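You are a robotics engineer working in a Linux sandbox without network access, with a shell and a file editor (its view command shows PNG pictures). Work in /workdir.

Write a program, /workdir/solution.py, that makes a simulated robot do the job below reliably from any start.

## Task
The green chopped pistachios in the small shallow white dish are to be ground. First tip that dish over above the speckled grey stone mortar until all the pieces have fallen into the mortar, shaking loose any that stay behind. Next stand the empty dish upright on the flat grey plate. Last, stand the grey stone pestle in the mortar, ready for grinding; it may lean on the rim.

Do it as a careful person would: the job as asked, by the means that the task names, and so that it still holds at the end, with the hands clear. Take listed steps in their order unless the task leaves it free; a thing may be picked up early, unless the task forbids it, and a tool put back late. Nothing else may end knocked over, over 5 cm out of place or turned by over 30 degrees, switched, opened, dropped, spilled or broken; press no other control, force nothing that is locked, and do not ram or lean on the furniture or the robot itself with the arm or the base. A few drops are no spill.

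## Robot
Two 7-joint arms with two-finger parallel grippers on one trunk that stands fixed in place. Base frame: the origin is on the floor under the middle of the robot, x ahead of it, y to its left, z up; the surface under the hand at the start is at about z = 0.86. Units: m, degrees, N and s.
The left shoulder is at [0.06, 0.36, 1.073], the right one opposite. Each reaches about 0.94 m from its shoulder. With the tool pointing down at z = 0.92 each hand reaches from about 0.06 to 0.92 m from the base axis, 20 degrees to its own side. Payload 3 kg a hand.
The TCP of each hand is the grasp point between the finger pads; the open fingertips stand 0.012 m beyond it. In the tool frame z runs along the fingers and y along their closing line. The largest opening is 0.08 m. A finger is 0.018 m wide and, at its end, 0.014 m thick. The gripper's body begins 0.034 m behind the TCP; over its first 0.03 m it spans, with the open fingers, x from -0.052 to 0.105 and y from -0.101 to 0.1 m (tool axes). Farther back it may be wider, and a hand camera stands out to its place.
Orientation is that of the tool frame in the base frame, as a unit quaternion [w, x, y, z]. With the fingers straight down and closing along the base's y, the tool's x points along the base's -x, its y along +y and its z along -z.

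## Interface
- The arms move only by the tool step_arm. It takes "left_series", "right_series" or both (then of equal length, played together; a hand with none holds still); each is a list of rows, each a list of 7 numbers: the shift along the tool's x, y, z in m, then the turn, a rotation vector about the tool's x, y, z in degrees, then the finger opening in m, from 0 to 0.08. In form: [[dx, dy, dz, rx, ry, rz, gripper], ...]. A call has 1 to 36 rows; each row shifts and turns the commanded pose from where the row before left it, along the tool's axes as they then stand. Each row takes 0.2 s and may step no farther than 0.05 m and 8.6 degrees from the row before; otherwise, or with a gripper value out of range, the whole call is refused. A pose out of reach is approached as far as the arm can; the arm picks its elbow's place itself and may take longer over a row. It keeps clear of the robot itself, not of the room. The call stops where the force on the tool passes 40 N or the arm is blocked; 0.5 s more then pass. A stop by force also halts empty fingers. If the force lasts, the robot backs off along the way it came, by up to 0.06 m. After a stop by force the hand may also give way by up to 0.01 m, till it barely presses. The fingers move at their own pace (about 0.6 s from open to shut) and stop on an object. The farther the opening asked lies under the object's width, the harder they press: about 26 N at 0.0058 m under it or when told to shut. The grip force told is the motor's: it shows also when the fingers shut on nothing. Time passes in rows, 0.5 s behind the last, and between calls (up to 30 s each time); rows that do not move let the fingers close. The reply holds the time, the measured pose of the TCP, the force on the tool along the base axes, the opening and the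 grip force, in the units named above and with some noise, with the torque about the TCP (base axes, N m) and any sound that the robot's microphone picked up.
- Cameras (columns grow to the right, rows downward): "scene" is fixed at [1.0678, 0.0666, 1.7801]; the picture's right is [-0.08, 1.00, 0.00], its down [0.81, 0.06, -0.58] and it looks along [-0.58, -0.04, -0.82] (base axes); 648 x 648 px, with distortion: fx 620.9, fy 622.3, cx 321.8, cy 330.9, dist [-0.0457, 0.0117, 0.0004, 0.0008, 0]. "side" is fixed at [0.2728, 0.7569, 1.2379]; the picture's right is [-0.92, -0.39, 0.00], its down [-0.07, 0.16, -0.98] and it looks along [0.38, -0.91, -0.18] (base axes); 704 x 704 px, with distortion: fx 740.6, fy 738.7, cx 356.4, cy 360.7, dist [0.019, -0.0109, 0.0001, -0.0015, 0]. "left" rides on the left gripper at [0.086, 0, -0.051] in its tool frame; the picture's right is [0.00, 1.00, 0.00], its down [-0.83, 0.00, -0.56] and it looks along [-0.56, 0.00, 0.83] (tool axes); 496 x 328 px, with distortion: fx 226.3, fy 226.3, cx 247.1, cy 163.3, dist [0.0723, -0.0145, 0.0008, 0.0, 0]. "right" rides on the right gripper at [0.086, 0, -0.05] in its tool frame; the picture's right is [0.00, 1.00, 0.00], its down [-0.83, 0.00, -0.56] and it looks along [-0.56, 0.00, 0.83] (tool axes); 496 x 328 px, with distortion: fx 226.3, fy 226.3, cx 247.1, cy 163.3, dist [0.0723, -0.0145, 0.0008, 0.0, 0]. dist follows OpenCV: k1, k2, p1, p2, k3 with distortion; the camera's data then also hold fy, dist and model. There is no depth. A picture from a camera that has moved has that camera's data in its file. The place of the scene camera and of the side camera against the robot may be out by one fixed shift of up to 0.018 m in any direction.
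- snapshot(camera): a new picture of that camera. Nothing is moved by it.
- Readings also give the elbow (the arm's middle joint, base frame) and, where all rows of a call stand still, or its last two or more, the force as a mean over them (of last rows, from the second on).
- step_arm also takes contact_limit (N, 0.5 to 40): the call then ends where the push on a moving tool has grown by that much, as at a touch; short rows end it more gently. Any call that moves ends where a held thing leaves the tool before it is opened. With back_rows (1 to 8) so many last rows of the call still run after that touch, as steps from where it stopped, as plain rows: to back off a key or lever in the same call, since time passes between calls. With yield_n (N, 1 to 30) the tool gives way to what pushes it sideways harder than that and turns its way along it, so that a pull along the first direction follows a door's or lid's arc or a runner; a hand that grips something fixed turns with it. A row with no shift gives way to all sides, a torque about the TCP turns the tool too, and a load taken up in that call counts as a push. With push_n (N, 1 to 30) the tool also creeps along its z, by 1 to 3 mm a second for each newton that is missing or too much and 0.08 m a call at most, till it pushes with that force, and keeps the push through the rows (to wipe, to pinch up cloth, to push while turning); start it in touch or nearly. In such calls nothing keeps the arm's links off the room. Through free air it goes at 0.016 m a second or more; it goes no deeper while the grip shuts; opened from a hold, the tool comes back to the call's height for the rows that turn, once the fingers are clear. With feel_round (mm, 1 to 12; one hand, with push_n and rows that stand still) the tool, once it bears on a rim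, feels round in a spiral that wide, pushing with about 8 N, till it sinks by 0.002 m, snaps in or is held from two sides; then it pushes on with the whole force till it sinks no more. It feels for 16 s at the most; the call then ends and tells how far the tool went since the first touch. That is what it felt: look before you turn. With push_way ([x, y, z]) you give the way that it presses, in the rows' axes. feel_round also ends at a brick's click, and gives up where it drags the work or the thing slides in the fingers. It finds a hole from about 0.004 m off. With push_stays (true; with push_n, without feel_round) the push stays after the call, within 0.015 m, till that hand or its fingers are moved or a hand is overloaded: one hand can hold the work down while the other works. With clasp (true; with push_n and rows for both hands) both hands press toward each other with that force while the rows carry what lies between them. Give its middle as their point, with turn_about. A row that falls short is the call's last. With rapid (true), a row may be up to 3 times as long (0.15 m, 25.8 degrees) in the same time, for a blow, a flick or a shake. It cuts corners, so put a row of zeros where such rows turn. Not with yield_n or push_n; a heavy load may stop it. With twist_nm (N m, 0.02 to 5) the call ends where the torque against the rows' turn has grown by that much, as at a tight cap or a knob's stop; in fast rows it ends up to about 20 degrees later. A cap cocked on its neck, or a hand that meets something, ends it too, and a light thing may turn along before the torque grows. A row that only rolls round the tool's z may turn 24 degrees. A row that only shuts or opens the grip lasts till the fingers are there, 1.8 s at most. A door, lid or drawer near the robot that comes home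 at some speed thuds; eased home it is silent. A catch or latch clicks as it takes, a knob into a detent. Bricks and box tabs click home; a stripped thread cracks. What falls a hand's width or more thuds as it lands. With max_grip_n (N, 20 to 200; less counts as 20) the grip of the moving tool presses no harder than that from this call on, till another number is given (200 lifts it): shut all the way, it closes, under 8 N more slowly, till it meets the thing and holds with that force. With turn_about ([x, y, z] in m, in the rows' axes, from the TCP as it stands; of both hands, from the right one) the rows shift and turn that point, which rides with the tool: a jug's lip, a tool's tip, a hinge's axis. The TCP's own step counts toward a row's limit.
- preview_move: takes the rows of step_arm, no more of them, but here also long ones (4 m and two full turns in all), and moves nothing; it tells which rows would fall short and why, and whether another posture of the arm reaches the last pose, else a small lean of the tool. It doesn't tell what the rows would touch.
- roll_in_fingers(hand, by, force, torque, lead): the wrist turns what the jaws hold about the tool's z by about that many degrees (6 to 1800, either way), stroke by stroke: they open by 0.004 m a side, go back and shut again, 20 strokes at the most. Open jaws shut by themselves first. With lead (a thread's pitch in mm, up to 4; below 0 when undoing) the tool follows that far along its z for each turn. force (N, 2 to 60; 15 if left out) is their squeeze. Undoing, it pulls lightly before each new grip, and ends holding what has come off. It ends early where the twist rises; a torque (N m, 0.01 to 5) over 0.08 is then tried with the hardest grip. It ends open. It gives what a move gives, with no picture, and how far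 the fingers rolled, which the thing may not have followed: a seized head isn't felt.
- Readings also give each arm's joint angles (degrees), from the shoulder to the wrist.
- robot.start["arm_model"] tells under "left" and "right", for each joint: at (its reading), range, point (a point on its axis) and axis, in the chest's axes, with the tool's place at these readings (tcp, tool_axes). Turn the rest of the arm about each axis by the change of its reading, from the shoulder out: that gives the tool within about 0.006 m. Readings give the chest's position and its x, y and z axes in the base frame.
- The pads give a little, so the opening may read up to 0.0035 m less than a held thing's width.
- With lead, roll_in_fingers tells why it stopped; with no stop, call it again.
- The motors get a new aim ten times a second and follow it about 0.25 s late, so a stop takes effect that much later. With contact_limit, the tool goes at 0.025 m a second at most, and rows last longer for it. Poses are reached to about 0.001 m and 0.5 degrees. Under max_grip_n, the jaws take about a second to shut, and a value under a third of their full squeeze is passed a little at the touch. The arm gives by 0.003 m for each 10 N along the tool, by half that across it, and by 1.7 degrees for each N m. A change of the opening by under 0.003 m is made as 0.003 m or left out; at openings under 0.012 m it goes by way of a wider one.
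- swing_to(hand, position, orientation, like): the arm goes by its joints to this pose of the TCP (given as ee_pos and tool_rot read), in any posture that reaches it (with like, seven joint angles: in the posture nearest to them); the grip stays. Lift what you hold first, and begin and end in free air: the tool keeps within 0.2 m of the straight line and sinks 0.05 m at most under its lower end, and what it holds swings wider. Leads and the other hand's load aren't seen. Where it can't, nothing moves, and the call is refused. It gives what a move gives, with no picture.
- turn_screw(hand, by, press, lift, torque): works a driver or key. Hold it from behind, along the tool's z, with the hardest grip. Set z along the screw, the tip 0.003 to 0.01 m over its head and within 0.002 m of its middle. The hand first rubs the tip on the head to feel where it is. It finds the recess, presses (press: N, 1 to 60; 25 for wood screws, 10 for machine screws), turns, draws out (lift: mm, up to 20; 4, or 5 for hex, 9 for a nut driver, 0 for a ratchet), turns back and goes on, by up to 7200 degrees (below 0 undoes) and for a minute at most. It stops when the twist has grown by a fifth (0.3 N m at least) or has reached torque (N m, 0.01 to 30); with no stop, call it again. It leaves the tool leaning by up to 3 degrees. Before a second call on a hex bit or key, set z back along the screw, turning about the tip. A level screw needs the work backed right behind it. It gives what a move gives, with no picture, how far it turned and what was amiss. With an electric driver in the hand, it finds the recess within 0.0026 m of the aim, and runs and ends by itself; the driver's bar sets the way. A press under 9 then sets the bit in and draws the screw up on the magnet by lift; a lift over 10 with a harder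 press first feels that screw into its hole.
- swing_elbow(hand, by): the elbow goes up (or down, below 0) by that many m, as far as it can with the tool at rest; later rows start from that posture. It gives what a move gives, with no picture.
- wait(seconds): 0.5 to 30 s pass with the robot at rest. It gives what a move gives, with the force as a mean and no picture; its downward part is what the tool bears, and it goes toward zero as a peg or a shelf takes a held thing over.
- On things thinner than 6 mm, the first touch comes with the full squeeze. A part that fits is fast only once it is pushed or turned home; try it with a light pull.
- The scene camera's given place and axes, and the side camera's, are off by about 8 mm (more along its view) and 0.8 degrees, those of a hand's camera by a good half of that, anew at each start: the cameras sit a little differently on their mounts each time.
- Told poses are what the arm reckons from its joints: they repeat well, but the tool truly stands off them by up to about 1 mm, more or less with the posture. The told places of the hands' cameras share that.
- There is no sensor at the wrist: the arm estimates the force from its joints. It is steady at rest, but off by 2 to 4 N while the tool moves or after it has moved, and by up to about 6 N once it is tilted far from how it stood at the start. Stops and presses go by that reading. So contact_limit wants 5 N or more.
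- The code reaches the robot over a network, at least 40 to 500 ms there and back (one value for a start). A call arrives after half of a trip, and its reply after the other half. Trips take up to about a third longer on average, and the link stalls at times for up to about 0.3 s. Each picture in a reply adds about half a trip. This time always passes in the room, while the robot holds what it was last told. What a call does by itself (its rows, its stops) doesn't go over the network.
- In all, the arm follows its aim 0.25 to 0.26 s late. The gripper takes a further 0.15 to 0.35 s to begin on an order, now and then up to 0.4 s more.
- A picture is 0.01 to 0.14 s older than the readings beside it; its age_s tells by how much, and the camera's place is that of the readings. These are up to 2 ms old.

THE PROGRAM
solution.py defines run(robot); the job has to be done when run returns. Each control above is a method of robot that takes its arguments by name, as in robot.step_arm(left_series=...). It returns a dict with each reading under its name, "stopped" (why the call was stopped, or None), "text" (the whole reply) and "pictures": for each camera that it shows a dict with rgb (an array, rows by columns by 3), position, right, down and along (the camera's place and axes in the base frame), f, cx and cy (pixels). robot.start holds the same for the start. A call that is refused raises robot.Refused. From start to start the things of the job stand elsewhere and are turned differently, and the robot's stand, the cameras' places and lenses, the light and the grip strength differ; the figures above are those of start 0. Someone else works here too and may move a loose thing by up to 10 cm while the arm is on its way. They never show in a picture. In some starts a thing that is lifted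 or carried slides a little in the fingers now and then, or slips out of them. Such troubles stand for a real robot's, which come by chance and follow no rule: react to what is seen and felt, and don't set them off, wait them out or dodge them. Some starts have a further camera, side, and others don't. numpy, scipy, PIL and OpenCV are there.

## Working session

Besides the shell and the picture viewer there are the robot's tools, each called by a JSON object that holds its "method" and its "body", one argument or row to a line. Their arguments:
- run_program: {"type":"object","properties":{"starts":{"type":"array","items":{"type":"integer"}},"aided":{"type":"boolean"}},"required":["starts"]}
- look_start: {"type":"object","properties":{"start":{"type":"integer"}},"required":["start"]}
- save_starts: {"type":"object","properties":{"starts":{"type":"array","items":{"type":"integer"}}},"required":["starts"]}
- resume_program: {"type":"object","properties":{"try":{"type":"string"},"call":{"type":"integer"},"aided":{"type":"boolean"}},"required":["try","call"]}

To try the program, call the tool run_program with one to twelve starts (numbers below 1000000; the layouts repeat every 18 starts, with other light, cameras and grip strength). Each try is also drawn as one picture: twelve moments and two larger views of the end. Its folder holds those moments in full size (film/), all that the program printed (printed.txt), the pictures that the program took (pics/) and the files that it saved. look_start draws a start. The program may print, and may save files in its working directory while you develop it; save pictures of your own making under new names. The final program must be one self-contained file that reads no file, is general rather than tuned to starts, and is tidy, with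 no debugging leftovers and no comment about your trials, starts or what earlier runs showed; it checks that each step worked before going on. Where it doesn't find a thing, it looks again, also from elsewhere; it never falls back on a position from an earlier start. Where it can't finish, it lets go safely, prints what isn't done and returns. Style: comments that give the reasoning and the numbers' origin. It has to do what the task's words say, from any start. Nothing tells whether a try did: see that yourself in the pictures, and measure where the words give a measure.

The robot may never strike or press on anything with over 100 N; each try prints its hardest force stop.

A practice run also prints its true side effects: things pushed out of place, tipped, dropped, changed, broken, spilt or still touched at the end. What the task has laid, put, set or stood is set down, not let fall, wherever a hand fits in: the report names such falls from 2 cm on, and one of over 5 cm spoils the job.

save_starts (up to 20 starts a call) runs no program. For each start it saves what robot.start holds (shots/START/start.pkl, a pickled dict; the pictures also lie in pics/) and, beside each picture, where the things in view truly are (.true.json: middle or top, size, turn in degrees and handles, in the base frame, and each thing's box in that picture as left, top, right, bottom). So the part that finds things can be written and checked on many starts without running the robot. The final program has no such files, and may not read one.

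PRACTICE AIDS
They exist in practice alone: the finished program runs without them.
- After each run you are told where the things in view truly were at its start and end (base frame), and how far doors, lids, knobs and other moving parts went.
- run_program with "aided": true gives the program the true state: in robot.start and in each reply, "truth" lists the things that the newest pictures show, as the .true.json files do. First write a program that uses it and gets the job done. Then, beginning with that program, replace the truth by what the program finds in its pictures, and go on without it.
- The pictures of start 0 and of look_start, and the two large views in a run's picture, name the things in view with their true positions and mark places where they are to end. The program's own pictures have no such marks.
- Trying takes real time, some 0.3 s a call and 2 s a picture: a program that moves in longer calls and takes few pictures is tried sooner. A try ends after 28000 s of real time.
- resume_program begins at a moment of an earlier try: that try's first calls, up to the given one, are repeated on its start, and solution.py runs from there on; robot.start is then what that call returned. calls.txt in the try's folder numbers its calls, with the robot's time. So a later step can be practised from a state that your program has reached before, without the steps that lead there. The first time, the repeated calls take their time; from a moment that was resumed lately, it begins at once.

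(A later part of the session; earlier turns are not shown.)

```bash
cd /workdir && ls && wc -l src/* && cat src/a_head.py src/b_vision.py
```

```text
build.sh
crops.py
dev
pics
runs
shots
solution.py
src
start0
summ.py
  160 src/a_head.py
  397 src/b_vision.py
  206 src/c_arm.py
  118 src/d_paths.py
  595 src/e_job.py
 1476 total
"""Tip the pistachios into the mortar, stand the dish on the plate, stand the pestle in the mortar.

The things are found by fitting their known shapes to the pictures.  Every move is chosen among many
candidates by a model of the arm, and every step is checked by sight or touch before the next begins.
Lengths are in m, angles in degrees, places in the base frame unless said otherwise.
"""
import contextlib
import copy
import itertools
from functools import cached_property
from typing import Callable, NamedTuple

import cv2
import numpy as np
from numpy.linalg import inv, norm
from scipy import ndimage
from scipy.spatial.distance import cdist
from scipy.spatial.transform import Rotation

# ---------------------------------------------------------------- the things, as measured in pictures

TABLE = 0.86                                    # height of the table top, from the robot's data
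AREA = ((0.35, 1.10), (-0.62, 0.62))            # x and y range of the table top that the hands reach
DISH_R, DISH_H = 0.0413, 0.0295                 # crest of the dish's rim: radius, height over its foot
DISH_RINGS = np.array([(0.0420, 0.0), (0.0425, -0.001), (0.0405, -0.0095), (0.0355, -0.0185), (0.025, -0.0295)])
DISH_WALL = 16                                  # the upper wall leans outward by this much
MORTAR_R, MORTAR_H, MORTAR_BORE = 0.065, 0.090, 0.049
MORTAR_FLOOR = 0.024                            # inner floor over the table
MORTAR_RINGS = np.array([(0.064, 0.0875), (0.065, 0.078), (0.0632, 0.058), (0.0557, 0.036), (0.041, 0.002)])
PLATE_R, PLATE_H, PLATE_FLOOR = 0.0995, 0.019, 0.009
# The pestle is 0.151 long.  As a chain of balls: (distance from the middle of its bulb, radius).
PESTLE_BALLS = np.array([(0.000, 0.0190), (0.009, 0.0193), (0.021, 0.0180), (0.033, 0.0160), (0.045, 0.0143),
                         (0.057, 0.0135), (0.069, 0.0135), (0.081, 0.0138), (0.093, 0.0142), (0.105, 0.0146),
                         (0.118, 0.0143)])
BULB = 0.0195                                   # height of the bulb's middle over what it rests on
PESTLE_MIDDLE, PESTLE_BALANCE = 0.0565, 0.048   # from the bulb to half its length, and to where it balances
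PESTLE_KNOB = 0.122                             # from the bulb to the thickest place of the thin end
PESTLE_SLOPE = 2.4                              # a lying pestle's axis dips so much toward the thin end

PAD = (0.009, 0.0108, -0.0042, 0.0095)          # a dark finger pad: half width, z of its tip and back, thickness

X, Y, UP = np.eye(3)


# ---------------------------------------------------------------- geometry

def unit(v):
    return v / np.maximum(norm(v, axis=-1, keepdims=True), 1e-9)


def dot(a, b):
    return np.sum(a * b, axis=-1, keepdims=True)


def heading(angle):
    """Level unit vector(s) at this angle from the base's x."""
    a = np.radians(angle)
    return np.stack([np.cos(a), np.sin(a), np.zeros_like(a)], -1)


def bearing(v):
    return np.degrees(np.arctan2(v[..., 1], v[..., 0]))


def turn(axis, angle):
    """Rotation matrix (or matrices) about an axis, by Rodrigues' formula."""
    cross = np.cross(np.eye(3), unit(np.asarray(axis, float))[..., None, :])
    angle = np.radians(angle)[..., None, None]
    return np.eye(3) + np.sin(angle) * cross + (1 - np.cos(angle)) * (cross @ cross)


def angle_between(a, b):
    return np.degrees(np.arccos(np.clip(dot(unit(a), unit(b))[..., 0], -1, 1)))


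def on_table(xy, height=0.0):
    xy = np.asarray(xy, float)[..., :2]
    return np.concatenate([xy, np.full(xy.shape[:-1] + (1,), TABLE + height)], -1)


def apart(a, b):
    """Level distance."""
    return norm(np.asarray(a)[..., :2] - np.asarray(b)[..., :2], axis=-1)


def lattice(*axes):
    return np.stack(np.meshgrid(*axes, indexing='ij'), -1).reshape(-1, len(axes))


def ramp(x, zero, one):
    return np.clip((x - zero) / (one - zero), 0, 1)


def pose(rotation=np.eye(3), position=(0.0, 0.0, 0.0)):
    """4 x 4 transform(s); the arguments broadcast."""
    matrix = np.zeros(np.broadcast_shapes(np.shape(rotation)[:-2], np.shape(position)[:-1]) + (4, 4))
    matrix[..., :3, :3], matrix[..., :3, 3], matrix[..., 3, 3] = rotation, position, 1
    return matrix


def shift(position):
    return pose(position=position)


def spin(axis, angle):
    return pose(turn(axis, angle))


def carried(transform, points):
    """Points (n x 3) as moved by the transform(s)."""
    return points @ np.swapaxes(transform[..., :3, :3], -1, -2) + transform[..., None, :3, 3]


def rotation_vector(matrix):
    return Rotation.from_matrix(matrix[..., :3, :3]).as_rotvec(degrees=True)


def between(start, end, fractions):
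    """Poses on the straight way from one pose to another."""
    fractions = np.asarray(fractions)[:, None]
    turned = Rotation.from_rotvec(fractions * rotation_vector(inv(start) @ end), degrees=True).as_matrix()
    return pose(start[:3, :3] @ turned, start[:3, 3] + fractions * (end - start)[:3, 3])


def twist(matrix):
    """The part of a rotation that is about the z axis."""
    return np.degrees(np.arctan2(matrix[..., 1, 0] - matrix[..., 0, 1], matrix[..., 0, 0] + matrix[..., 1, 1]))


def combine(*choices):
    """All products that take one transform from each choice."""
    products = np.eye(4)[None]
    for choice in choices:
        products = (products[:, None] @ np.reshape(choice, (-1, 4, 4))).reshape(-1, 4, 4)
    return products


# Each thing has a frame.  Mortar and plate: at the middle of the foot.  Dish: at the middle of the rim, with x
# away from the grip.  Pestle: in the bulb, with x along the shaft.  At rest they lie so over their spot:
RESTING = {'mortar': pose(), 'plate': pose(), 'dish': shift(UP * DISH_H),
           'pestle': shift([-PESTLE_MIDDLE, 0, BULB]) @ spin(Y, PESTLE_SLOPE)}
# Upright cylinders that enclose them: (x, y, z of the top, radius).
COLUMNS = {'mortar': np.array([(0, 0, MORTAR_H, MORTAR_R)]), 'plate': np.array([(0, 0, PLATE_H, PLATE_R)]),
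           'dish': np.array([(0, 0, 0, DISH_R + 0.001)]), 'pestle': PESTLE_BALLS @ [(1, 0, 0, 0), (0, 0, 1, 1)]}
DEPTHS = {'mortar': MORTAR_H, 'plate': PLATE_H, 'dish': DISH_H, 'pestle': 2 * BULB}


def hull(name, place):
    """Points round a thing's columns, whose hull covers it."""
    tops, radii = COLUMNS[name][:, :3], COLUMNS[name][:, 3]
    rings = (tops[:, None] + heading(np.arange(0.0, 360, 30)) * (radii[:, None, None] + 0.006)).reshape(-1, 3)
    return carried(place, np.concatenate([rings + UP * 0.004, rings - UP * (DEPTHS[name] + 0.004)]))


def leaning(lean):
    """The pestle in the mortar's frame: bulb on the floor, and shaft so far off plumb against the edge of the bore."""
    angle = np.radians(lean)
    height = MORTAR_FLOOR + BULB
    offset = MORTAR_BORE - (MORTAR_H - height) * np.tan(angle) - PESTLE_BALLS[:, 1].min() / np.cos(angle)
    return pose(turn(Y, np.subtract(lean, 90)), np.multiply.outer(offset, X) + UP * height)

# ---------------------------------------------------------------- pictures

SCATTER = heading(np.arange(24) * 137.5) * np.sqrt(np.linspace(0.02, 1, 24))[:, None]      # spread over a unit disc


def blur(image, sigma):
    return cv2.GaussianBlur(image, (0, 0), sigma)


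class View:
    """A picture with its camera, and the maps that the shape fits sample.

    Brightness and colour are taken as logarithms, so that differences are ratios and hold in any light.
    """

    def __init__(self, picture, shift=0.0):
        self.eye = np.array(picture['position'], float) + shift
        self.axes = np.array([picture['right'], picture['down'], picture['along']], float)
        self.focal = np.array([picture['f'], picture.get('fy', picture['f'])])
        self.centre = np.array([picture['cx'], picture['cy']])
        self.dist = picture.get('dist', np.zeros(5))
        self.rgb = picture['rgb'].astype(np.float32)
        self.clear = np.ones(self.rgb.shape[:2], np.uint8)
        self.needed = 0.85

    def project(self, points):
        """Pixels (column, row) of points; those behind or far beside the camera land outside the picture."""
        local = (points - self.eye) @ self.axes.T
        x, y = np.moveaxis(local[..., :2] / np.maximum(local[..., 2:], 1e-4), -1, 0)
        k1, k2, p1, p2, k3 = self.dist
        r2 = np.minimum(x * x + y * y, 2.5)       # the lens polynomial holds only about as far as the corners
        gain = 1 + r2 * (k1 + r2 * (k2 + r2 * k3))
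        bent = np.stack([x * gain + 2 * p1 * x * y + p2 * (r2 + 2 * np.minimum(x * x, r2)),
                         y * gain + 2 * p2 * x * y + p1 * (r2 + 2 * np.minimum(y * y, r2))], -1)
        bent[(x * x + y * y > 2.5) | (local[..., 2] < 0.01)] = -9
        return bent * self.focal + self.centre

    def sample(self, points, *maps):
        """For each point: whether it is in clear view, and the value of each map there."""
        where = np.moveaxis(self.project(points), -1, 0)[::-1]
        seen = ndimage.map_coordinates(self.clear, where, order=0) > 0
        return [seen] + [ndimage.map_coordinates(m, where, order=1) for m in maps]

    def hide(self, corners):
        """Leave out what the convex body with these corners covers."""
        pixels = self.project(corners)
        pixels = pixels[np.abs(pixels - self.centre).max(1) < 8 * self.focal[0]]
        if len(pixels) > 2:
            cv2.fillConvexPoly(self.clear, cv2.convexHull(np.round(pixels).astype(np.int32)), 0)

    def hide_balls(self, centres, radii):
        for outline in circle(self, centres, unit(centres - self.eye), radii[:, None, None] * 1.1, 12)[0]:
            self.hide(outline)

    def without(self, bodies, needed):
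        """A copy with convex bodies left out, in which this share of a shape has to show."""
        view = copy.copy(self)
        view.clear, view.needed = self.clear.copy(), needed
        for corners in bodies:
            view.hide(corners)
        return view

    def share(self, values, seen):
        """Mean over the points in view; a shape of which too little shows counts for less."""
        return np.sum(values * seen, -1) / np.maximum(seen.sum(-1), self.needed * seen.shape[-1])

    def pixel(self, points):
        """Size of a pixel at these points."""
        return norm(points - self.eye, axis=-1, keepdims=True) / self.focal[0]

    @cached_property
    def raw(self):
        return np.log(self.rgb.mean(2) + 20)       # the offset keeps the grain of dark parts small

    @cached_property
    def light(self):
        return blur(self.raw, 0.8)

    @cached_property
    def even(self):
        """Brightness with the speckle evened out and the edges kept."""
        return blur(cv2.medianBlur(self.raw, 5), 0.6)

    @cached_property
    def tint(self):
        """log(green/red) and log(green/blue), against the picture's bright, pale parts (marble, robot)."""
        red, green, blue = np.moveaxis(np.log(blur(self.rgb, 1.0) + 12), -1, 0)
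        tint = np.stack([green - red, green - blue])
        pale = (self.light > np.percentile(self.light, 70)) & (np.abs(tint).max(0) < 0.3)
        return tint - (np.median(tint[:, pale], axis=1)[:, None, None] if pale.any() else 0)

    @cached_property
    def grey(self):
        return ramp(np.abs(self.tint).max(0), 0.24, 0.14)

    @cached_property
    def green(self):
        """Pistachio colour: yellowish green, unlike both the pure green ramekin and the yellow foods."""
        over_red, over_blue = self.tint
        return ramp(over_blue, 0.15, 0.3) * ramp(over_red, 0.0, 0.06) * ramp(over_red / np.maximum(over_blue, 0.1), 0.8, 0.55)

    @cached_property
    def speckle(self):
        """Contrast of light and dark specks side by side, which no edge or shadow has, less the camera's grain."""
        size = np.clip(0.009 * self.focal[0] / max(self.eye[2] - TABLE - MORTAR_H, 0.05), 7, 21)      # specks are up to 0.009 m wide
        fine, window = blur(self.raw, 0.7), np.ones((int(size) | 1,) * 2, np.uint8)
        specks = np.minimum(*[blur(cv2.morphologyEx(fine, kind, window), 1.5) for kind in (cv2.MORPH_TOPHAT, cv2.MORPH_BLACKHAT)])
        level = np.exp(self.even)
        return np.maximum(specks - 1.5 * np.median(specks * level) / level, 0)

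    @cached_property
    def stone(self):
        return ramp(self.speckle, 0.004, 0.02) * self.grey

    @cached_property
    def plain(self):
        """Grey or white surface without edges; the median passes over the marble's thin veins."""
        detail = cv2.medianBlur(np.abs(self.light - blur(self.raw, 2.5)), 5)
        return ramp(detail, 0.022, 0.010) * self.grey


def climb(score, guess, step, rounds):
    """Maximise score(candidates, coarseness) on ever finer lattices; coarseness halves from 1."""
    guess, step = np.array(guess, float), np.array(step, float)
    offsets = lattice(*[range(-2, 3) if len(guess) <= 3 else range(-1, 2)] * len(guess))
    offsets = offsets[np.argsort(np.abs(offsets).sum(1), kind='stable')]      # a tie stays put
    for coarse in 0.5 ** np.arange(rounds):
        for _ in range(4):
            candidates = guess + offsets * step * coarse
            values = score(candidates, coarse)
            guess = candidates[values.argmax()]
            if np.abs(offsets[values.argmax()]).max() < np.abs(offsets).max():
                break
    return guess, values.max()


def search(score, candidates, step, rounds, tries=3, spacing=0.04):
    """Climb from the best few candidates that lie apart; gives the best fit and its score."""
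    values = np.concatenate([score(part, 1.0) for part in np.array_split(candidates, len(candidates) // 2000 + 1)])
    fits = []
    for _ in range(tries):
        best = candidates[values.argmax()]
        fits.append(climb(score, best, step, rounds))
        values[apart(candidates, best) < spacing] = -np.inf
    return max(fits, key=lambda fit: fit[1])


def places(step, near=None, within=0.13):
    """Lattice of (x, y) over the whole table, or round a place as far as a thing may have been moved."""
    if near is None:
        return lattice(*[np.arange(low, high, step) for low, high in AREA])
    span = np.arange(-within, within + step / 2, step)
    return np.asarray(near)[:2] + lattice(span, span)


def across(view, points, normals, width, *maps):
    """Each map's values a width (at least 1.3 pixels) inside and outside an outline."""
    reach = normals * np.maximum(width, 1.3 * view.pixel(points))
    inner, outer = view.sample(points - reach, *maps), view.sample(points + reach, *maps)
    return [inner[0] & outer[0]] + inner[1:] + outer[1:]


def step_across(view, points, normals, width, image):
    """The sharp part of the rise in brightness outward; the even slope of a soft shadow cancels."""
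    seen, inner, outer = across(view, points, normals, width, image)
    seen_far, far_inner, far_outer = across(view, points, 2.5 * normals, width, image)
    return seen & seen_far, (outer - inner) - (far_outer - far_inner) / 2.5


def circle(view, centres, axes, radius, count):
    """Points of circles, with their outward normals as the camera sees them."""
    first = unit(np.cross(axes, [0.6, 0.8, 0.01]))[..., None, :]
    second = np.cross(axes[..., None, :], first)
    angle = np.linspace(0, 2 * np.pi, count, endpoint=False)[:, None]
    spokes = np.cos(angle) * first + np.sin(angle) * second
    points = centres[:, None] + radius * spokes
    normals = unit(np.cross(points - view.eye, np.cross(axes[..., None, :], spokes)))
    return points, normals * np.sign(dot(normals, spokes))


def stone_score(view, points, normals, core, width):
    """How well speckled stone fills an outline, with bright marble round it."""
    seen, stone, light = view.sample(core, view.stone, view.even)
    filled = view.share(stone, seen)
    shade = np.sum(light * seen, 1, keepdims=True) / np.maximum(seen.sum(1, keepdims=True), 1)
    seen, stone, grey, light = view.sample(points + normals * (width + 4 * view.pixel(points)), view.stone, view.grey, view.even)
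    free = view.share((1 - stone) * grey * ramp(light - shade, -0.3, 0.1), seen)
    return filled * free


def stone_evidence(view, points, normals, core, width):
    """Signs for an outline less signs against it, so that nothing is gained by sliding it into or out of view.

    The speckle tells the stone from its shadow; the sharp edge helps where a far camera blurs the speckle away.
    """
    seen, inner, outer = across(view, points + 0.0025 * normals, 2 * normals, width, view.speckle)
    signs = seen * ((inner - outer) / (inner + outer + 0.01) - 0.3)
    seen, rise = step_across(view, points, normals, width, view.even)
    signs += 0.6 * seen * np.tanh(rise / 0.12)
    seen, stone = view.sample(core, view.stone)
    return signs.mean(1) + np.mean(seen * (stone - 0.5), 1) + 0.5 * stone_score(view, points, normals, core, width)


def round_outline(view, poses, rings, count):
    """Points and normals of the outline of a round thing, given as rings (radius, height), and points inside it."""
    origin, axis = poses[:, None, :3, 3], poses[:, None, :3, 2]
    sight = unit(origin + axis * rings[:, 1].mean() - view.eye)
    side = unit(np.cross(sight, axis) + 1e-6)
    angle = np.linspace(0.05, 2 * np.pi + 0.05, count, endpoint=False)[:, None]
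    normals = np.cos(angle) * side + np.sin(angle) * np.cross(side, sight)
    for _ in range(2):
        # The outline in each direction is the ring that reaches out farthest; the second pass adds perspective.
        radial = normals - axis * dot(normals, axis)
        ring = rings[np.argmax(norm(radial, axis=-1, keepdims=True) * rings[:, 0] + dot(normals, axis) * rings[:, 1], -1)]
        points = origin + unit(radial) * ring[..., :1] + axis * ring[..., 1:]
        ray = unit(points - view.eye)
        normals = unit(normals - ray * dot(normals, ray))
    middle = points.mean(1, keepdims=True)
    return points, normals, middle + (points - middle) * np.resize([0.8, 0.6, 0.8, 0.3], count)[:, None]


def mortar_outline(view, xy, count):
    return round_outline(view, shift(on_table(xy)), MORTAR_RINGS, count)


def find_mortar(view, near):
    def edges(xy, coarse):
        """The outline but for the foot, which is lost in shadow, and the edge of the dark bore."""
        points, normals, _ = mortar_outline(view, xy, 72)
        seen, rise = step_across(view, points, normals, 0.004 * coarse + 0.001, view.even)
        outline = np.tanh(rise / 0.15) * seen * (points[..., 2] > TABLE + 0.05)
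        points, normals = circle(view, on_table(xy, MORTAR_H), UP, 0.0525, 72)
        seen, rise = step_across(view, points, normals, 0.004 * coarse + 0.001, view.even)
        on_rim = view.sample(points + 0.005 * normals, view.stone)[1]
        return np.mean(outline + 0.6 * on_rim * np.tanh(rise / 0.15) * seen, 1)

    xy, _ = search(lambda xy, coarse: stone_evidence(view, *mortar_outline(view, xy, 36), 0.005 * coarse), places(0.016, near), (0.008, 0.008), 2)
    xy, edge = search(edges, places(0.004, xy, 0.048), (0.002, 0.002), 4, spacing=0.01)
    return shift(on_table(xy)), min(stone_score(view, *mortar_outline(view, xy[None], 36), 0.003)[0] / 0.42, edge / 0.18)


def find_plate(view, near):
    def edges(xy, coarse):
        """Toward the camera the plate's shadow may be darker than the plate."""
        points, normals = circle(view, on_table(xy, PLATE_H), UP, PLATE_R, 90)
        seen, rise = step_across(view, points, normals, 0.002 * coarse + 0.001, view.light)
        return view.share(np.tanh(np.where(normals[..., 2] < -0.3, np.abs(rise) / 2, rise) / 0.06), seen)

    def filling(xy, coarse):
        """An evenly grey disc, darker than the marble beyond its shadow."""
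        centres = on_table(xy, PLATE_H)
        points, normals = circle(view, centres, UP, PLATE_R, 36)
        seen, grey, inner = view.sample(points - (points - centres[:, None]) * np.resize([0.1, 0.1, 0.4], 36)[:, None], view.grey, view.light)
        shade = np.sum(inner * seen, 1, keepdims=True) / np.maximum(seen.sum(1, keepdims=True), 1)
        even = view.share(ramp(np.abs(inner - shade), 0.35, 0.15) * grey, seen)
        seen, grey, outer = view.sample(points + normals * 0.016, view.grey, view.light)
        return even * view.share(ramp(outer - shade, 0.1, 0.25) * grey, seen)

    xy, _ = search(filling, places(0.012, near), (0.006, 0.006), 1)
    xy, edge = search(edges, places(0.003, xy, 0.036), (0.002, 0.002), 4, tries=1)
    return shift(on_table(xy)), filling(xy[None], 0.4)[0] * edge / 0.36


def pestle_outline(view, poses):
    """Points and normals of the pestle's outline, and points inside it."""
    balls = carried(poses, np.outer(PESTLE_BALLS[:, 0], X))
    side = unit(np.cross(poses[:, None, :3, 0], balls - view.eye))
    lengthwise = unit(np.cross(balls - view.eye, side))
    angle = np.radians(np.linspace(-65, 65, 7))[:, None]
    thick_cap = np.sin(angle) * side[:, :1] - np.cos(angle) * lengthwise[:, :1]
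    thin_cap = np.sin(angle) * side[:, -1:] + np.cos(angle) * lengthwise[:, -1:]
    normals = np.concatenate([side, -side, thick_cap, thin_cap], 1)
    ball = list(range(len(PESTLE_BALLS))) * 2 + [0] * len(angle) + [-1] * len(angle)
    spokes = normals * PESTLE_BALLS[ball, 1:]
    return balls[:, ball] + spokes, normals, balls[:, ball] + 0.45 * spokes


def pestle_evidence(view, poses, coarse):
    return stone_evidence(view, *pestle_outline(view, poses), 0.003 * coarse)


def pestle_score(view, poses):
    return stone_score(view, *pestle_outline(view, poses), 0.002) / 0.7


def find_pestle(view, near, on_end):
    """The pestle on the table.  Its bulb is blunt, so once it has been raised it may also stand there on end."""
    def lying(fits):
        return pose(turn(UP, fits[:, 2]), on_table(fits)) @ RESTING['pestle']

    def upright(fits):
        return pose(turn(Y, -90), on_table(fits, BULB))

    def rate(poses):
        return lambda fits, coarse: pestle_evidence(view, poses(fits), coarse)

    spots = places(0.008, near)
    seen, stone = view.sample(on_table(spots, BULB), view.stone)
    spots = spots[seen & (stone > 0.4)]
    if not len(spots):
        return pose(), 0.0
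    angles, step = np.arange(0.0, 180, 12), (0.004, 0.004, 5)
    fit, _ = search(rate(lying), np.column_stack([np.repeat(spots, len(angles), 0), np.tile(angles, len(spots))]), step, 2)
    fits = [(lying, *climb(rate(lying), fit + [0, 0, about], step, 4)) for about in (0, 180)]
    if on_end:
        fits.append((upright, *search(rate(upright), spots, step[:2], 4)))
    poses, fit, _ = max(fits, key=lambda fit: fit[2])
    return poses(fit[None])[0], pestle_score(view, poses(fit[None]))[0]


def find_pestle_in_mortar(view, mortar):
    def poses(fits):
        return mortar @ spin(UP, fits[:, 0]) @ leaning(fits[:, 1].clip(5, 52))

    fit, _ = search(lambda fits, coarse: pestle_evidence(view, poses(fits), coarse),
                    lattice(np.arange(0.0, 360, 8), np.arange(8.0, 53, 4)), (4, 2), 3, spacing=20)
    return poses(fit[None])[0], pestle_score(view, poses(fit[None]))[0]


def find_dish(view, near, filled, base):
    """The upright dish, standing so high over the table.  Bowls have rims too, but no pistachios in them."""
    def heap(xy, _):
        seen, green = view.sample(on_table(xy, base + 0.011)[:, None] + 0.026 * SCATTER, view.green)
        seen_round, grey = view.sample(on_table(xy, base + DISH_H)[:, None] + heading(np.arange(0.0, 360, 20)) * 0.046, view.grey)
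        return view.share(green, seen) * view.share(grey, seen_round)

    def rim(xy, coarse):
        """A line that is brighter than both the shaded inner wall and what lies outside."""
        centres = on_table(xy, base + DISH_H)
        points, normals = circle(view, centres, UP, DISH_R - 0.0006, 48)
        seen, inner, outer = across(view, points, normals, 0.002 * coarse + 0.0025 + view.pixel(points), view.light)
        _, crest, grey = view.sample(points, view.light, view.grey)
        line = view.share((np.tanh((crest - inner) / 0.05) + np.tanh((crest - outer) / 0.05)) / 2 * grey, seen)
        if filled:
            return line
        seen, inside, grey = view.sample(centres[:, None] + 0.033 * SCATTER, view.light, view.grey)
        return line * view.share(ramp(np.abs(inside - np.median(crest, 1, keepdims=True)), 0.45, 0.3) * grey, seen)

    if not filled:
        xy, line = search(rim, places(0.003, near), (0.001, 0.001), 3, spacing=0.006)
        return shift(on_table(xy, base + DISH_H)), line / 0.38
    xy, green = search(heap, places(0.01, near), (0.005, 0.005), 2)
    xy, line = search(rim, places(0.002, xy, 0.024), (0.001, 0.001), 3, spacing=0.006)
    return shift(on_table(xy, base + DISH_H)), min(green / 0.4, line / 0.3)


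def fit_held_dish(view, tool, as_taken):
    """The dish's pose in the tool frame: it may have slid along or across the pads, or tilted about the pinch."""
    def poses(fits):
        return shift(fits[:, :2] @ [X, UP]) @ spin(Y, fits[:, 2]) @ as_taken

    def edges(fits, coarse):
        """The outline, against any background, and the rim's edge over the darker inside."""
        placed, width = tool @ poses(fits), 0.001 * coarse + 0.0006
        seen, rise = step_across(view, *round_outline(view, placed, DISH_RINGS, 60)[:2], width, view.light)
        outline = np.mean(np.tanh(np.abs(rise) / 0.1) * seen, 1)
        seen, rise = step_across(view, *circle(view, placed[:, :3, 3], placed[:, :3, 2], DISH_R - 0.002, 60), width, view.light)
        return outline + np.mean(np.tanh(rise / 0.1) * seen, 1) - 0.015 * np.abs(fits[:, 2])

    guesses = lattice(np.linspace(-0.008, 0.008, 9), np.linspace(-0.004, 0.012, 11), [-6, 0, 6])
    return poses(search(edges, guesses, (0.001, 0.001, 2), 3, spacing=0.002)[0][None])[0]


def fit_held_pestle(view, tool, as_taken):
    """The pestle's pose in the tool frame: it may have swung more or less than planned, though rarely by much."""
    angles = np.arange(-66.0, 31, 2)
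    poses = as_taken @ shift(X * PESTLE_KNOB) @ spin(Y, -angles) @ shift(X * -PESTLE_KNOB)
    return poses[np.argmax(pestle_evidence(view, tool @ poses, 0.4) + 0.7 * pestle_score(view, tool @ poses) - 0.1 * np.sqrt(np.abs(angles) / 5))]


def green_area(view, dish):
    """How much pistachio colour shows through the dish's rim, in square mm."""
    opening = np.zeros_like(view.clear)
    rim = carried(dish, heading(np.arange(0.0, 360, 10)) * (DISH_R - 0.002))
    cv2.fillConvexPoly(opening, cv2.convexHull(np.round(view.project(rim)).astype(np.int32)), 1)
    return np.sum(view.green * opening * view.clear) * (1000 * view.pixel(dish[:3, 3])[0]) ** 2


def camera_shift(view, tool, opening):
    """How far a hand's camera sits off its told place, in tool axes, from where it sees the dark finger pads.

    The pads are 0.1 m from the lens, so they show a shift well, and the camera's small turn hardly matters.
    """
    x, tip, back, thick = PAD
    edges = [((x, 0.003, tip), (x, thick - 0.001, tip), (1, 0, 1)), ((-x, 0.003, back), (-x, thick - 0.001, back), (-1, 0, -1)),
             ((x, thick, tip), (x, thick, back), (0, 1, 0)), ((x, thick, back), (-x, thick, back), (0, 1, 0))]
    points = np.concatenate([np.linspace(a, b, 9)[1:-1] for a, b, _ in edges]) + [0, opening / 2, 0]
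    normals = np.repeat([unit(np.array(n, float)) for _, _, n in edges], 7, 0)
    points = carried(tool, np.concatenate([points, points * [1, -1, 1]]))
    normals = np.concatenate([normals, normals * [1, -1, 1]]) @ tool[:3, :3].T

    def score(shifts, coarse):
        seen, inner, outer = across(view, points - (shifts @ tool[:3, :3].T)[:, None], normals, 0.002 * coarse, view.light)
        return view.share(np.tanh((outer - inner) / 0.5), seen)

    return search(score, lattice(*[np.arange(-0.012, 0.0121, 0.002)] * 3), (0.001,) * 3, 4, spacing=0.004)[0]
```

```bash
cd /workdir && cat src/c_arm.py src/d_paths.py
```

```text
# ---------------------------------------------------------------- the arms

# The hand as balls (x, y, z, radius) in the tool frame, from the gripper's data and the arm's looks.
FINGER = np.array([(0, 0.007, 0.003, 0.010), (0, 0.009, -0.010, 0.011), (0, 0.018, -0.026, 0.012)])
FINGERS = 2 * len(FINGER)
HAND = np.array([(0, y, -0.066, 0.033) for y in (-0.072, -0.036, 0, 0.036, 0.072)]
                + [(0, -0.086, -0.050, 0.017), (0, 0.086, -0.050, 0.017), (-0.034, 0, -0.054, 0.024),
                   (0.090, 0, -0.059, 0.026), (0.050, 0, -0.080, 0.016),                      # camera and its stalk
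                   (0, 0, -0.130, 0.070), (0, 0, -0.190, 0.055), (0, 0, -0.250, 0.052)])      # wrist
# The forearm: (share of the way from wrist to elbow, offset toward the robot's middle, radius).
FOREARM = np.array([(0, -0.005, 0.055), (0, 0.075, 0.058), (0.22, 0.080, 0.045), (0.45, 0.045, 0.065),
                    (0.70, 0, 0.070), (1, 0, 0.100)])

CAMERA, WRIST = np.array([0.086, 0, -0.051]), np.array([0, 0, -0.21])
SIGHT_ANGLE = -28                               # about the tool's y: the middle of the view that the fingers leave free
SIGHT = turn(Y, SIGHT_ANGLE) @ UP
EASY_REACH = 0.74                               # from shoulder to wrist; the arm is straight at 0.80
DOWN = pose(np.diag([-1.0, 1.0, -1.0]))         # the tool pointing straight down
OPEN = 0.08
BRISK, STEADY, GENTLE = (0.04, 7.5), (0.02, 6), (0.006, 3)      # paces: m and degrees a row of 0.2 s
LIGHT_SQUEEZE, FULL_SQUEEZE = 20, 200           # N; the least and the greatest limit that the grip takes
TOUCH = 7                                       # N; the force reading is off by up to 4 N while the arm moves


class Trouble(Exception):
    """A step did not go as planned.  It is tried again from what can then be seen."""


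class BadGrip(Trouble):
    """What is held has to be put down and taken anew."""


class OutOfReach(BadGrip):
    """No arm can get there as things stand."""


class Failure(Exception):
    """The job cannot be finished."""


class Arm:
    """One arm: a model of it to plan with, and its moves."""

    def __init__(self, robot, side):
        self.robot, self.side = robot, side
        model = robot.start['arm_model'][side]
        chest = pose(np.transpose(robot.start['chest axes']), robot.start['chest position'])
        self.axes = unit(model['axis'] @ chest[:3, :3].T)
        self.points = carried(chest, np.array(model['point']))
        self.tool = chest @ pose(Rotation.from_matrix(np.transpose(model['tool_axes'])).as_matrix(), model['tcp'])
        self.zero = np.array(model['at'])
        self.low, self.high = np.array(model['range']).T
        # The arm is stretched where joint 4 reads 26, and the wrist loses a freedom where joint 6 reads 0.
        self.low[[3, 5]] = 27, 6
        self.shoulder = self.points[0]
        self.inward = -np.sign(self.shoulder[1])
        self.note(robot.start)
        self.aim = self.pose                    # rows count from the commanded pose, not the measured one
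        self.opening = min(self.width, OPEN)
        self.rest = self.pose
        self.aside = shift(self.shoulder + [0.32, -0.12 * self.inward, 0.15]) @ DOWN
        self.camera_shift = np.zeros(3)

    def note(self, reply):
        quaternion = np.roll(reply[self.side + '_tool_rot'], -1)
        self.pose = pose(Rotation.from_quat(quaternion).as_matrix(), reply[self.side + '_ee_pos'])
        self.joints = np.array(reply[self.side + '_joint angles'])
        self.width = reply[self.side + '_width']

    def links(self, joints):
        """How each link has moved since the start, for joint angles (..., 7)."""
        rotations = turn(self.axes, joints - self.zero)
        steps = pose(rotations, self.points - (rotations @ self.points[..., None])[..., 0])
        return np.stack(list(itertools.accumulate(np.moveaxis(steps, -3, 0), np.matmul)), -3)

    def solve(self, goals, joints, rounds):
        """Joint angles for tool poses by damped least squares, and how far each misses (0.2 m count as 1 rad).

        Joint 3 stays, and so the elbow stays up; the real arm, which may also swing its elbow, can do no less.
        """
        for _ in range(rounds):
            links = self.links(joints)
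            tool = links[:, -1] @ self.tool
            miss = np.hstack([(goals - tool)[:, :3, 3], 0.2 * np.radians(rotation_vector(goals @ inv(tool)))])
            axes = (links[..., :3, :3] @ self.axes[..., None])[..., 0]
            levers = tool[:, None, :3, 3] - carried(links, self.points[:, None])[..., 0, :]
            effect = np.concatenate([np.cross(axes, levers), 0.2 * axes], -1)
            effect[:, 2] = 0
            step = np.degrees(effect @ np.linalg.solve(np.swapaxes(effect, 1, 2) @ effect + 1e-4 * np.eye(6), miss[..., None]))[..., 0]
            joints = joints + step / np.maximum(np.abs(step).max(1, keepdims=True) / 25, 1)
            joints[:, :6] = np.clip(joints[:, :6], self.low[:6], self.high[:6])
        return joints, norm(miss, axis=1)

    def postures(self, paths, joints=None):
        """Joint angles along tool paths (n x k poses), and a cost for each that grows near the joints' limits."""
        if joints is None:
            joints = np.tile(self.zero * [1, 1, 0, 1, 0, 1, 1], (len(paths), 1))
            seed = self.links(joints[:1])[0, -1] @ self.tool
            joints[:, 6] += twist(inv(seed) @ paths[:, 0]) * np.sign(self.axes[6] @ self.tool[:3, 2])
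            joints, _ = self.solve(paths[:, 0], joints, 10)
            middle = (self.low[6] + self.high[6]) / 2
            joints[:, 6] = (joints[:, 6] - middle + 180) % 360 - 180 + middle
        else:
            joints = np.tile(joints, (len(paths), 1))
        postures, costs = [], np.zeros(len(paths))
        for goals in np.swapaxes(paths, 0, 1):
            joints, miss = self.solve(goals, joints, 7)
            margin = np.minimum(joints - self.low, self.high - joints).min(1)
            costs = np.maximum(costs, np.where((miss > 0.001) | (margin < 0), np.inf, np.exp(-margin.clip(0) / 15) + 3 * np.exp(-margin.clip(0) / 8)))
            postures.append(joints)
        return np.stack(postures, 1), costs

    def balls(self, joints, opening):
        """The hand and forearm as centres (..., m, 3) and radii (m); the fingers come first."""
        finger = FINGER + [0, opening / 2, 0, 0]
        hand = np.concatenate([finger, finger * [1, -1, 1, 1], HAND])
        links = self.links(joints)
        elbow = carried(links[..., 3, :, :], self.points[3:4])
        wrist = carried(links[..., 4, :, :], self.points[5:6])
        inward = links[..., 4, None, :3, :3] @ self.axes[5] * self.inward
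        forearm = wrist + FOREARM[:, :1] * (elbow - wrist) + FOREARM[:, 1:2] * inward
        return (np.concatenate([carried(links[..., 6, :, :] @ self.tool, hand[:, :3]), forearm], -2),
                np.concatenate([hand[:, 3], FOREARM[:, 2]]))

    def body(self):
        """The balls as the arm now stands; the measured pose takes the model's error out."""
        centres, radii = self.balls(self.joints, self.width)
        return carried(self.pose @ inv(self.links(self.joints)[-1] @ self.tool), centres), radii

    def raised(self, place, height):
        """A pose brought up to a height, and as much nearer as eases an arm that is close to being stretched."""
        rise = UP * max(height - place[2, 3], 0)
        wrist = carried(place, WRIST[None])[0] - self.shoulder
        level = np.sqrt(max(norm(wrist) - 0.012, EASY_REACH) ** 2 - (wrist + rise)[2] ** 2)
        return shift(rise - unit(wrist * [1, 1, 0]) * max(norm(wrist[:2]) - level, 0)) @ place

    def ways_to(self, goal, height):
        """Two ways to a pose at no less than a height, which turn about the vertical in either sense."""
        start, end = self.raised(self.aim, height), self.raised(goal, height)
        fractions = np.linspace(0, 1, 10)
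        short = twist(end @ inv(start))
        ways = []
        for angle in (short, short - np.copysign(360, short)):
            way = between(start, pose(turn(UP, -angle) @ end[:3, :3], end[:3, 3]), fractions)
            way[:, :3, :3] = turn(UP, angle * fractions) @ way[:, :3, :3]
            ways.append(way)
        return np.array(ways)

    def rows(self, poses):
        steps = inv(np.concatenate([[self.aim], poses[:-1]])) @ poses
        return {self.side + '_series': np.column_stack([steps[:, :3, 3], rotation_vector(steps), np.full(len(steps), self.opening)]).tolist()}

    def reaches(self, poses):
        """The robot's own word on a path."""
        try:
            return 'fall short' not in self.robot.preview_move(**self.rows(poses))['text']
        except self.robot.Refused:
            return False

    def play(self, poses, **options):
        """One row for each pose; gives the reason if the arm did not get through them."""
        try:
            reply = self.robot.step_arm(**self.rows(poses), **options)
        except self.robot.Refused as refusal:
            return str(refusal)
        self.note(reply)
        # Poses are reached to about 0.001 m and 0.5 degrees; a greater miss means that the aim is not known.
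        miss = max(norm((self.pose - poses[-1])[:3, 3]) / 0.0015, norm(rotation_vector(inv(self.pose) @ poses[-1])))
        self.aim = poses[-1] if miss < 1 and not reply['stopped'] else self.pose
        return reply['stopped'] or ('it fell short' if miss > 5 else None)

    def move(self, keys, pace, **options):
        """Go through key poses in straight lines; gives the reason if the arm was stopped."""
        poses = []
        for start, end in itertools.pairwise([self.aim, *np.reshape(keys, (-1, 4, 4))]):
            rows = max(norm((end - start)[:3, 3]) / pace[0], norm(rotation_vector(inv(start) @ end)) / pace[1])
            count = int(np.ceil(rows - 1e-3))
            poses += list(between(start, end, np.arange(1, count + 1) / count)) if count else []
        for first in range(0, len(poses), 36):
            stopped = self.play(np.array(poses[first:first + 36]), **options)
            if stopped:
                return stopped
        return None

    def go(self, keys, pace, **options):
        stopped = self.move(keys, pace, **options)
        if stopped:
            raise Trouble(f'the {self.side} arm stopped: {stopped}')

    def grip(self, opening, **options):
        self.opening = opening
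        self.play(self.aim[None], **options)

    def swing_home(self):
        """Back to the pose and posture of the start, from high enough for the swing to sink and stray."""
        if np.abs(self.aim - self.rest).max() < 0.02:
            return
        self.move(self.raised(self.aim, 1.16), STEADY)
        if self.pose[2, 3] > 1.12:
            start = self.robot.start
            with contextlib.suppress(self.robot.Refused):
                self.note(self.robot.swing_to(hand=self.side, position=start[self.side + '_ee_pos'],
                                              orientation=start[self.side + '_tool_rot'], like=self.zero.tolist()))
                self.aim = self.pose


# ---------------------------------------------------------------- grips and paths

# A path is a row of key poses of the held thing (or of the empty tool) in the frame of the thing it leads to.
# The functions give many paths that are all the same to the task, but not to the arm.
YAWS = spin(UP, np.arange(0.0, 360, 15))[:, None]
# Level moves that a lying pestle may be given.
SLIDES = shift(heading(np.arange(0.0, 360, 30)) * np.array([0.07, 0.12])[:, None, None]).reshape(-1, 4, 4)

# Tipping: (angle, the lip's place ahead of the mortar's middle, its height over the rim).  The lip stays as low
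# as the foot of the dish, and later the palm, allow, and a little short because the pieces fall forward.
TIPPING = np.array([(0, 0.030, 0.065), (25, 0.015, 0.045), (50, 0.0, 0.032), (70, -0.008, 0.025), (90, -0.010, 0.025),
                    (105, -0.010, 0.040), (118, -0.008, 0.054), (128, -0.005, 0.070)])
LAST_LOOK = 2                                   # index of the last angle at which no piece falls yet
PESTLE_SWING = 70                               # so far its weight turns the pestle in a light pinch
PESTLE_LEAN = 16                                # off plumb; from about 35 on, the bulb skids away over the pieces


def back(distance):
    """A step back along the fingers."""
    return shift(UP * -distance)


def reaching(grip):
    """Tool poses over the thing, just short of it, and on it."""
    return [grip @ back(0.135), grip @ back(0.04), grip]


def liftings(grip):
    return YAWS @ np.array([*reaching(grip), shift(UP * 0.03) @ grip])


def swung(grip, angle=PESTLE_SWING):
    """The grip once the pestle has swung about its knob."""
    return shift(X * PESTLE_KNOB) @ spin(Y, angle) @ shift(X * -PESTLE_KNOB) @ grip


def raisings(grip):
    """The fingers lift the thin end in an arc about the bulb, till the pestle is plumb.

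    At first the bulb stays on the table and the pestle turns in the pinch.  For the rest, where its weight has
    little lever, it hangs free and the hand turns with it.
    """
    rise, lift = np.array([(15, 0), (30, 0), (45, 0.001), (58, 0.003), (PESTLE_SWING, 0.010), (90 + PESTLE_SLOPE, 0.020)]).T
    return np.array([[*reaching(grip), *shift(np.outer(lift, UP)) @ spin(Y, -rise) @ swung(grip, rise.clip(max=PESTLE_SWING))]])


def uprootings(grip):
    return spin(X, np.arange(0.0, 360, 30))[:, None] @ np.array([*reaching(grip), shift(X * 0.02) @ grip])


def slidings(grip):
    """The pestle is eased off the table by 3 mm and drawn along."""
    eased = shift(UP * 0.003) @ grip
    slides = spin(Y, -PESTLE_SLOPE) @ SLIDES @ spin(Y, PESTLE_SLOPE)
    return np.array([[*reaching(grip), eased, *between(eased, slide @ eased, [0.5, 1]), slide @ grip] for slide in slides])


class Hold(NamedTuple):
    """A way to take a thing."""
    name: str
    grips: np.ndarray                           # tool poses in the thing's frame; the first is the ideal
    paths: Callable                             # from a grip to the tool paths that take the thing with it
    opening: float                              # on the way in and out
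    widths: tuple                               # what a good grip reads; the pads give by up to 0.003
    squeeze: float = FULL_SQUEEZE


# The dish is wider than the jaws open, so they pinch its wall, leaning as the wall does.  With the TCP level with
# the rim the inner fingertip ends just over the bend to the floor.  A sideways lean adds reach.
BY_RIM = Hold('dish', combine(shift([-DISH_R, 0, 0.0015]), spin(Y, -DISH_WALL), spin(UP, [90, -90]), DOWN,
                              [back(-0.0018), spin(Y, -18), spin(Y, 18)]), liftings, 0.018, (0.0012, 0.0055))
# The wall has 14 flats.  On a flat the pinch reads 0.0025 and lets the dish slide; astride the edge between two
# it reads 0.0045 and holds far better.
FLAT, ASTRIDE = 360 / 14, 0.0038
# Taken by the knob, the pestle (3 N) pulls with 0.2 N m.  The lightest pinch holds about a third of that, so it
# works as a hinge in which the bulb stays down.  The fingertips pass 0.002 to 0.005 m over the table.
BY_THIN_END = Hold('pestle', combine(shift([PESTLE_KNOB - 0.007, 0, 0.0015]), spin(Y, [0, 8, -8, 16, -15, 24]),
                                     spin(UP, [180, 0]), DOWN), raisings, 0.056, (0.021, 0.033), LIGHT_SQUEEZE)
# A pestle that stands on end is taken from above.
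BY_TOP = Hold('pestle', combine(shift(X * (PESTLE_KNOB + 0.001)), spin(Y, [90, 70, 110]), DOWN), uprootings, 0.066, (0.021, 0.033))
# If the thin end is too far off, or too near the mortar for the palm, the pestle is first moved by another part.
BY_ANY_PART = Hold('pestle', combine(shift([(PESTLE_BALANCE, 0, 0.005), (0.005, 0, 0.003)]), spin(UP, [0, 25, -25]),
                                     spin(Y, [0, 12, -12]), spin(X, [0, 9, -9]), spin(UP, [180, 0]), DOWN),
                   slidings, 0.066, (0.021, 0.042))


def pourings():
    """The lip opposite the grip goes down: no finger is in the way, and the weight does not twist the pinch."""
    angle, ahead, height = TIPPING.T
    return YAWS @ shift(np.outer(ahead, X) + np.outer(MORTAR_H + height, UP)) @ spin(Y, angle) @ shift(X * -DISH_R)


def settings(height=0.0, short=0.0):
    """The dish comes from the side of the grip down on a surface at this height, so much short of the middle."""
    return YAWS @ shift([(-short - 0.03, 0, height + 0.12), (-short, 0, height + 0.025), (-short, 0, height)]) @ RESTING['dish']


def platings():
    """The plate's floor is flat to 0.055 m from its middle, so the foot may stand 0.02 m off it to spare reach."""
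    return np.concatenate([settings(PLATE_FLOOR), settings(PLATE_FLOOR, 0.02)])


def standings():
    """The pestle goes plumb into the bore, leans till its shaft lies on the rim, and slides down to the floor.

    It aims 0.004 m into the rim, which the pinch takes up like a hinge: falling through a gap would kick the bulb away.
    """
    plumb = pose(turn(Y, -90), np.outer([MORTAR_H + 0.025 + BULB, MORTAR_FLOOR + 0.03 + BULB], UP))
    leant = shift(X * 0.004) @ leaning(PESTLE_LEAN) @ shift(np.outer([0.018, 0], X))
    return YAWS @ np.concatenate([plumb, leant])


def lookouts(distances, slants):
    """Tool poses from which the camera has the origin in its line of sight."""
    return combine(YAWS[::2], spin(Y, slants), shift(np.outer(distances, UP)), spin(Y, SIGHT_ANGLE), spin(UP, 180), DOWN,
                   shift(-CAMERA))[:, None]
```

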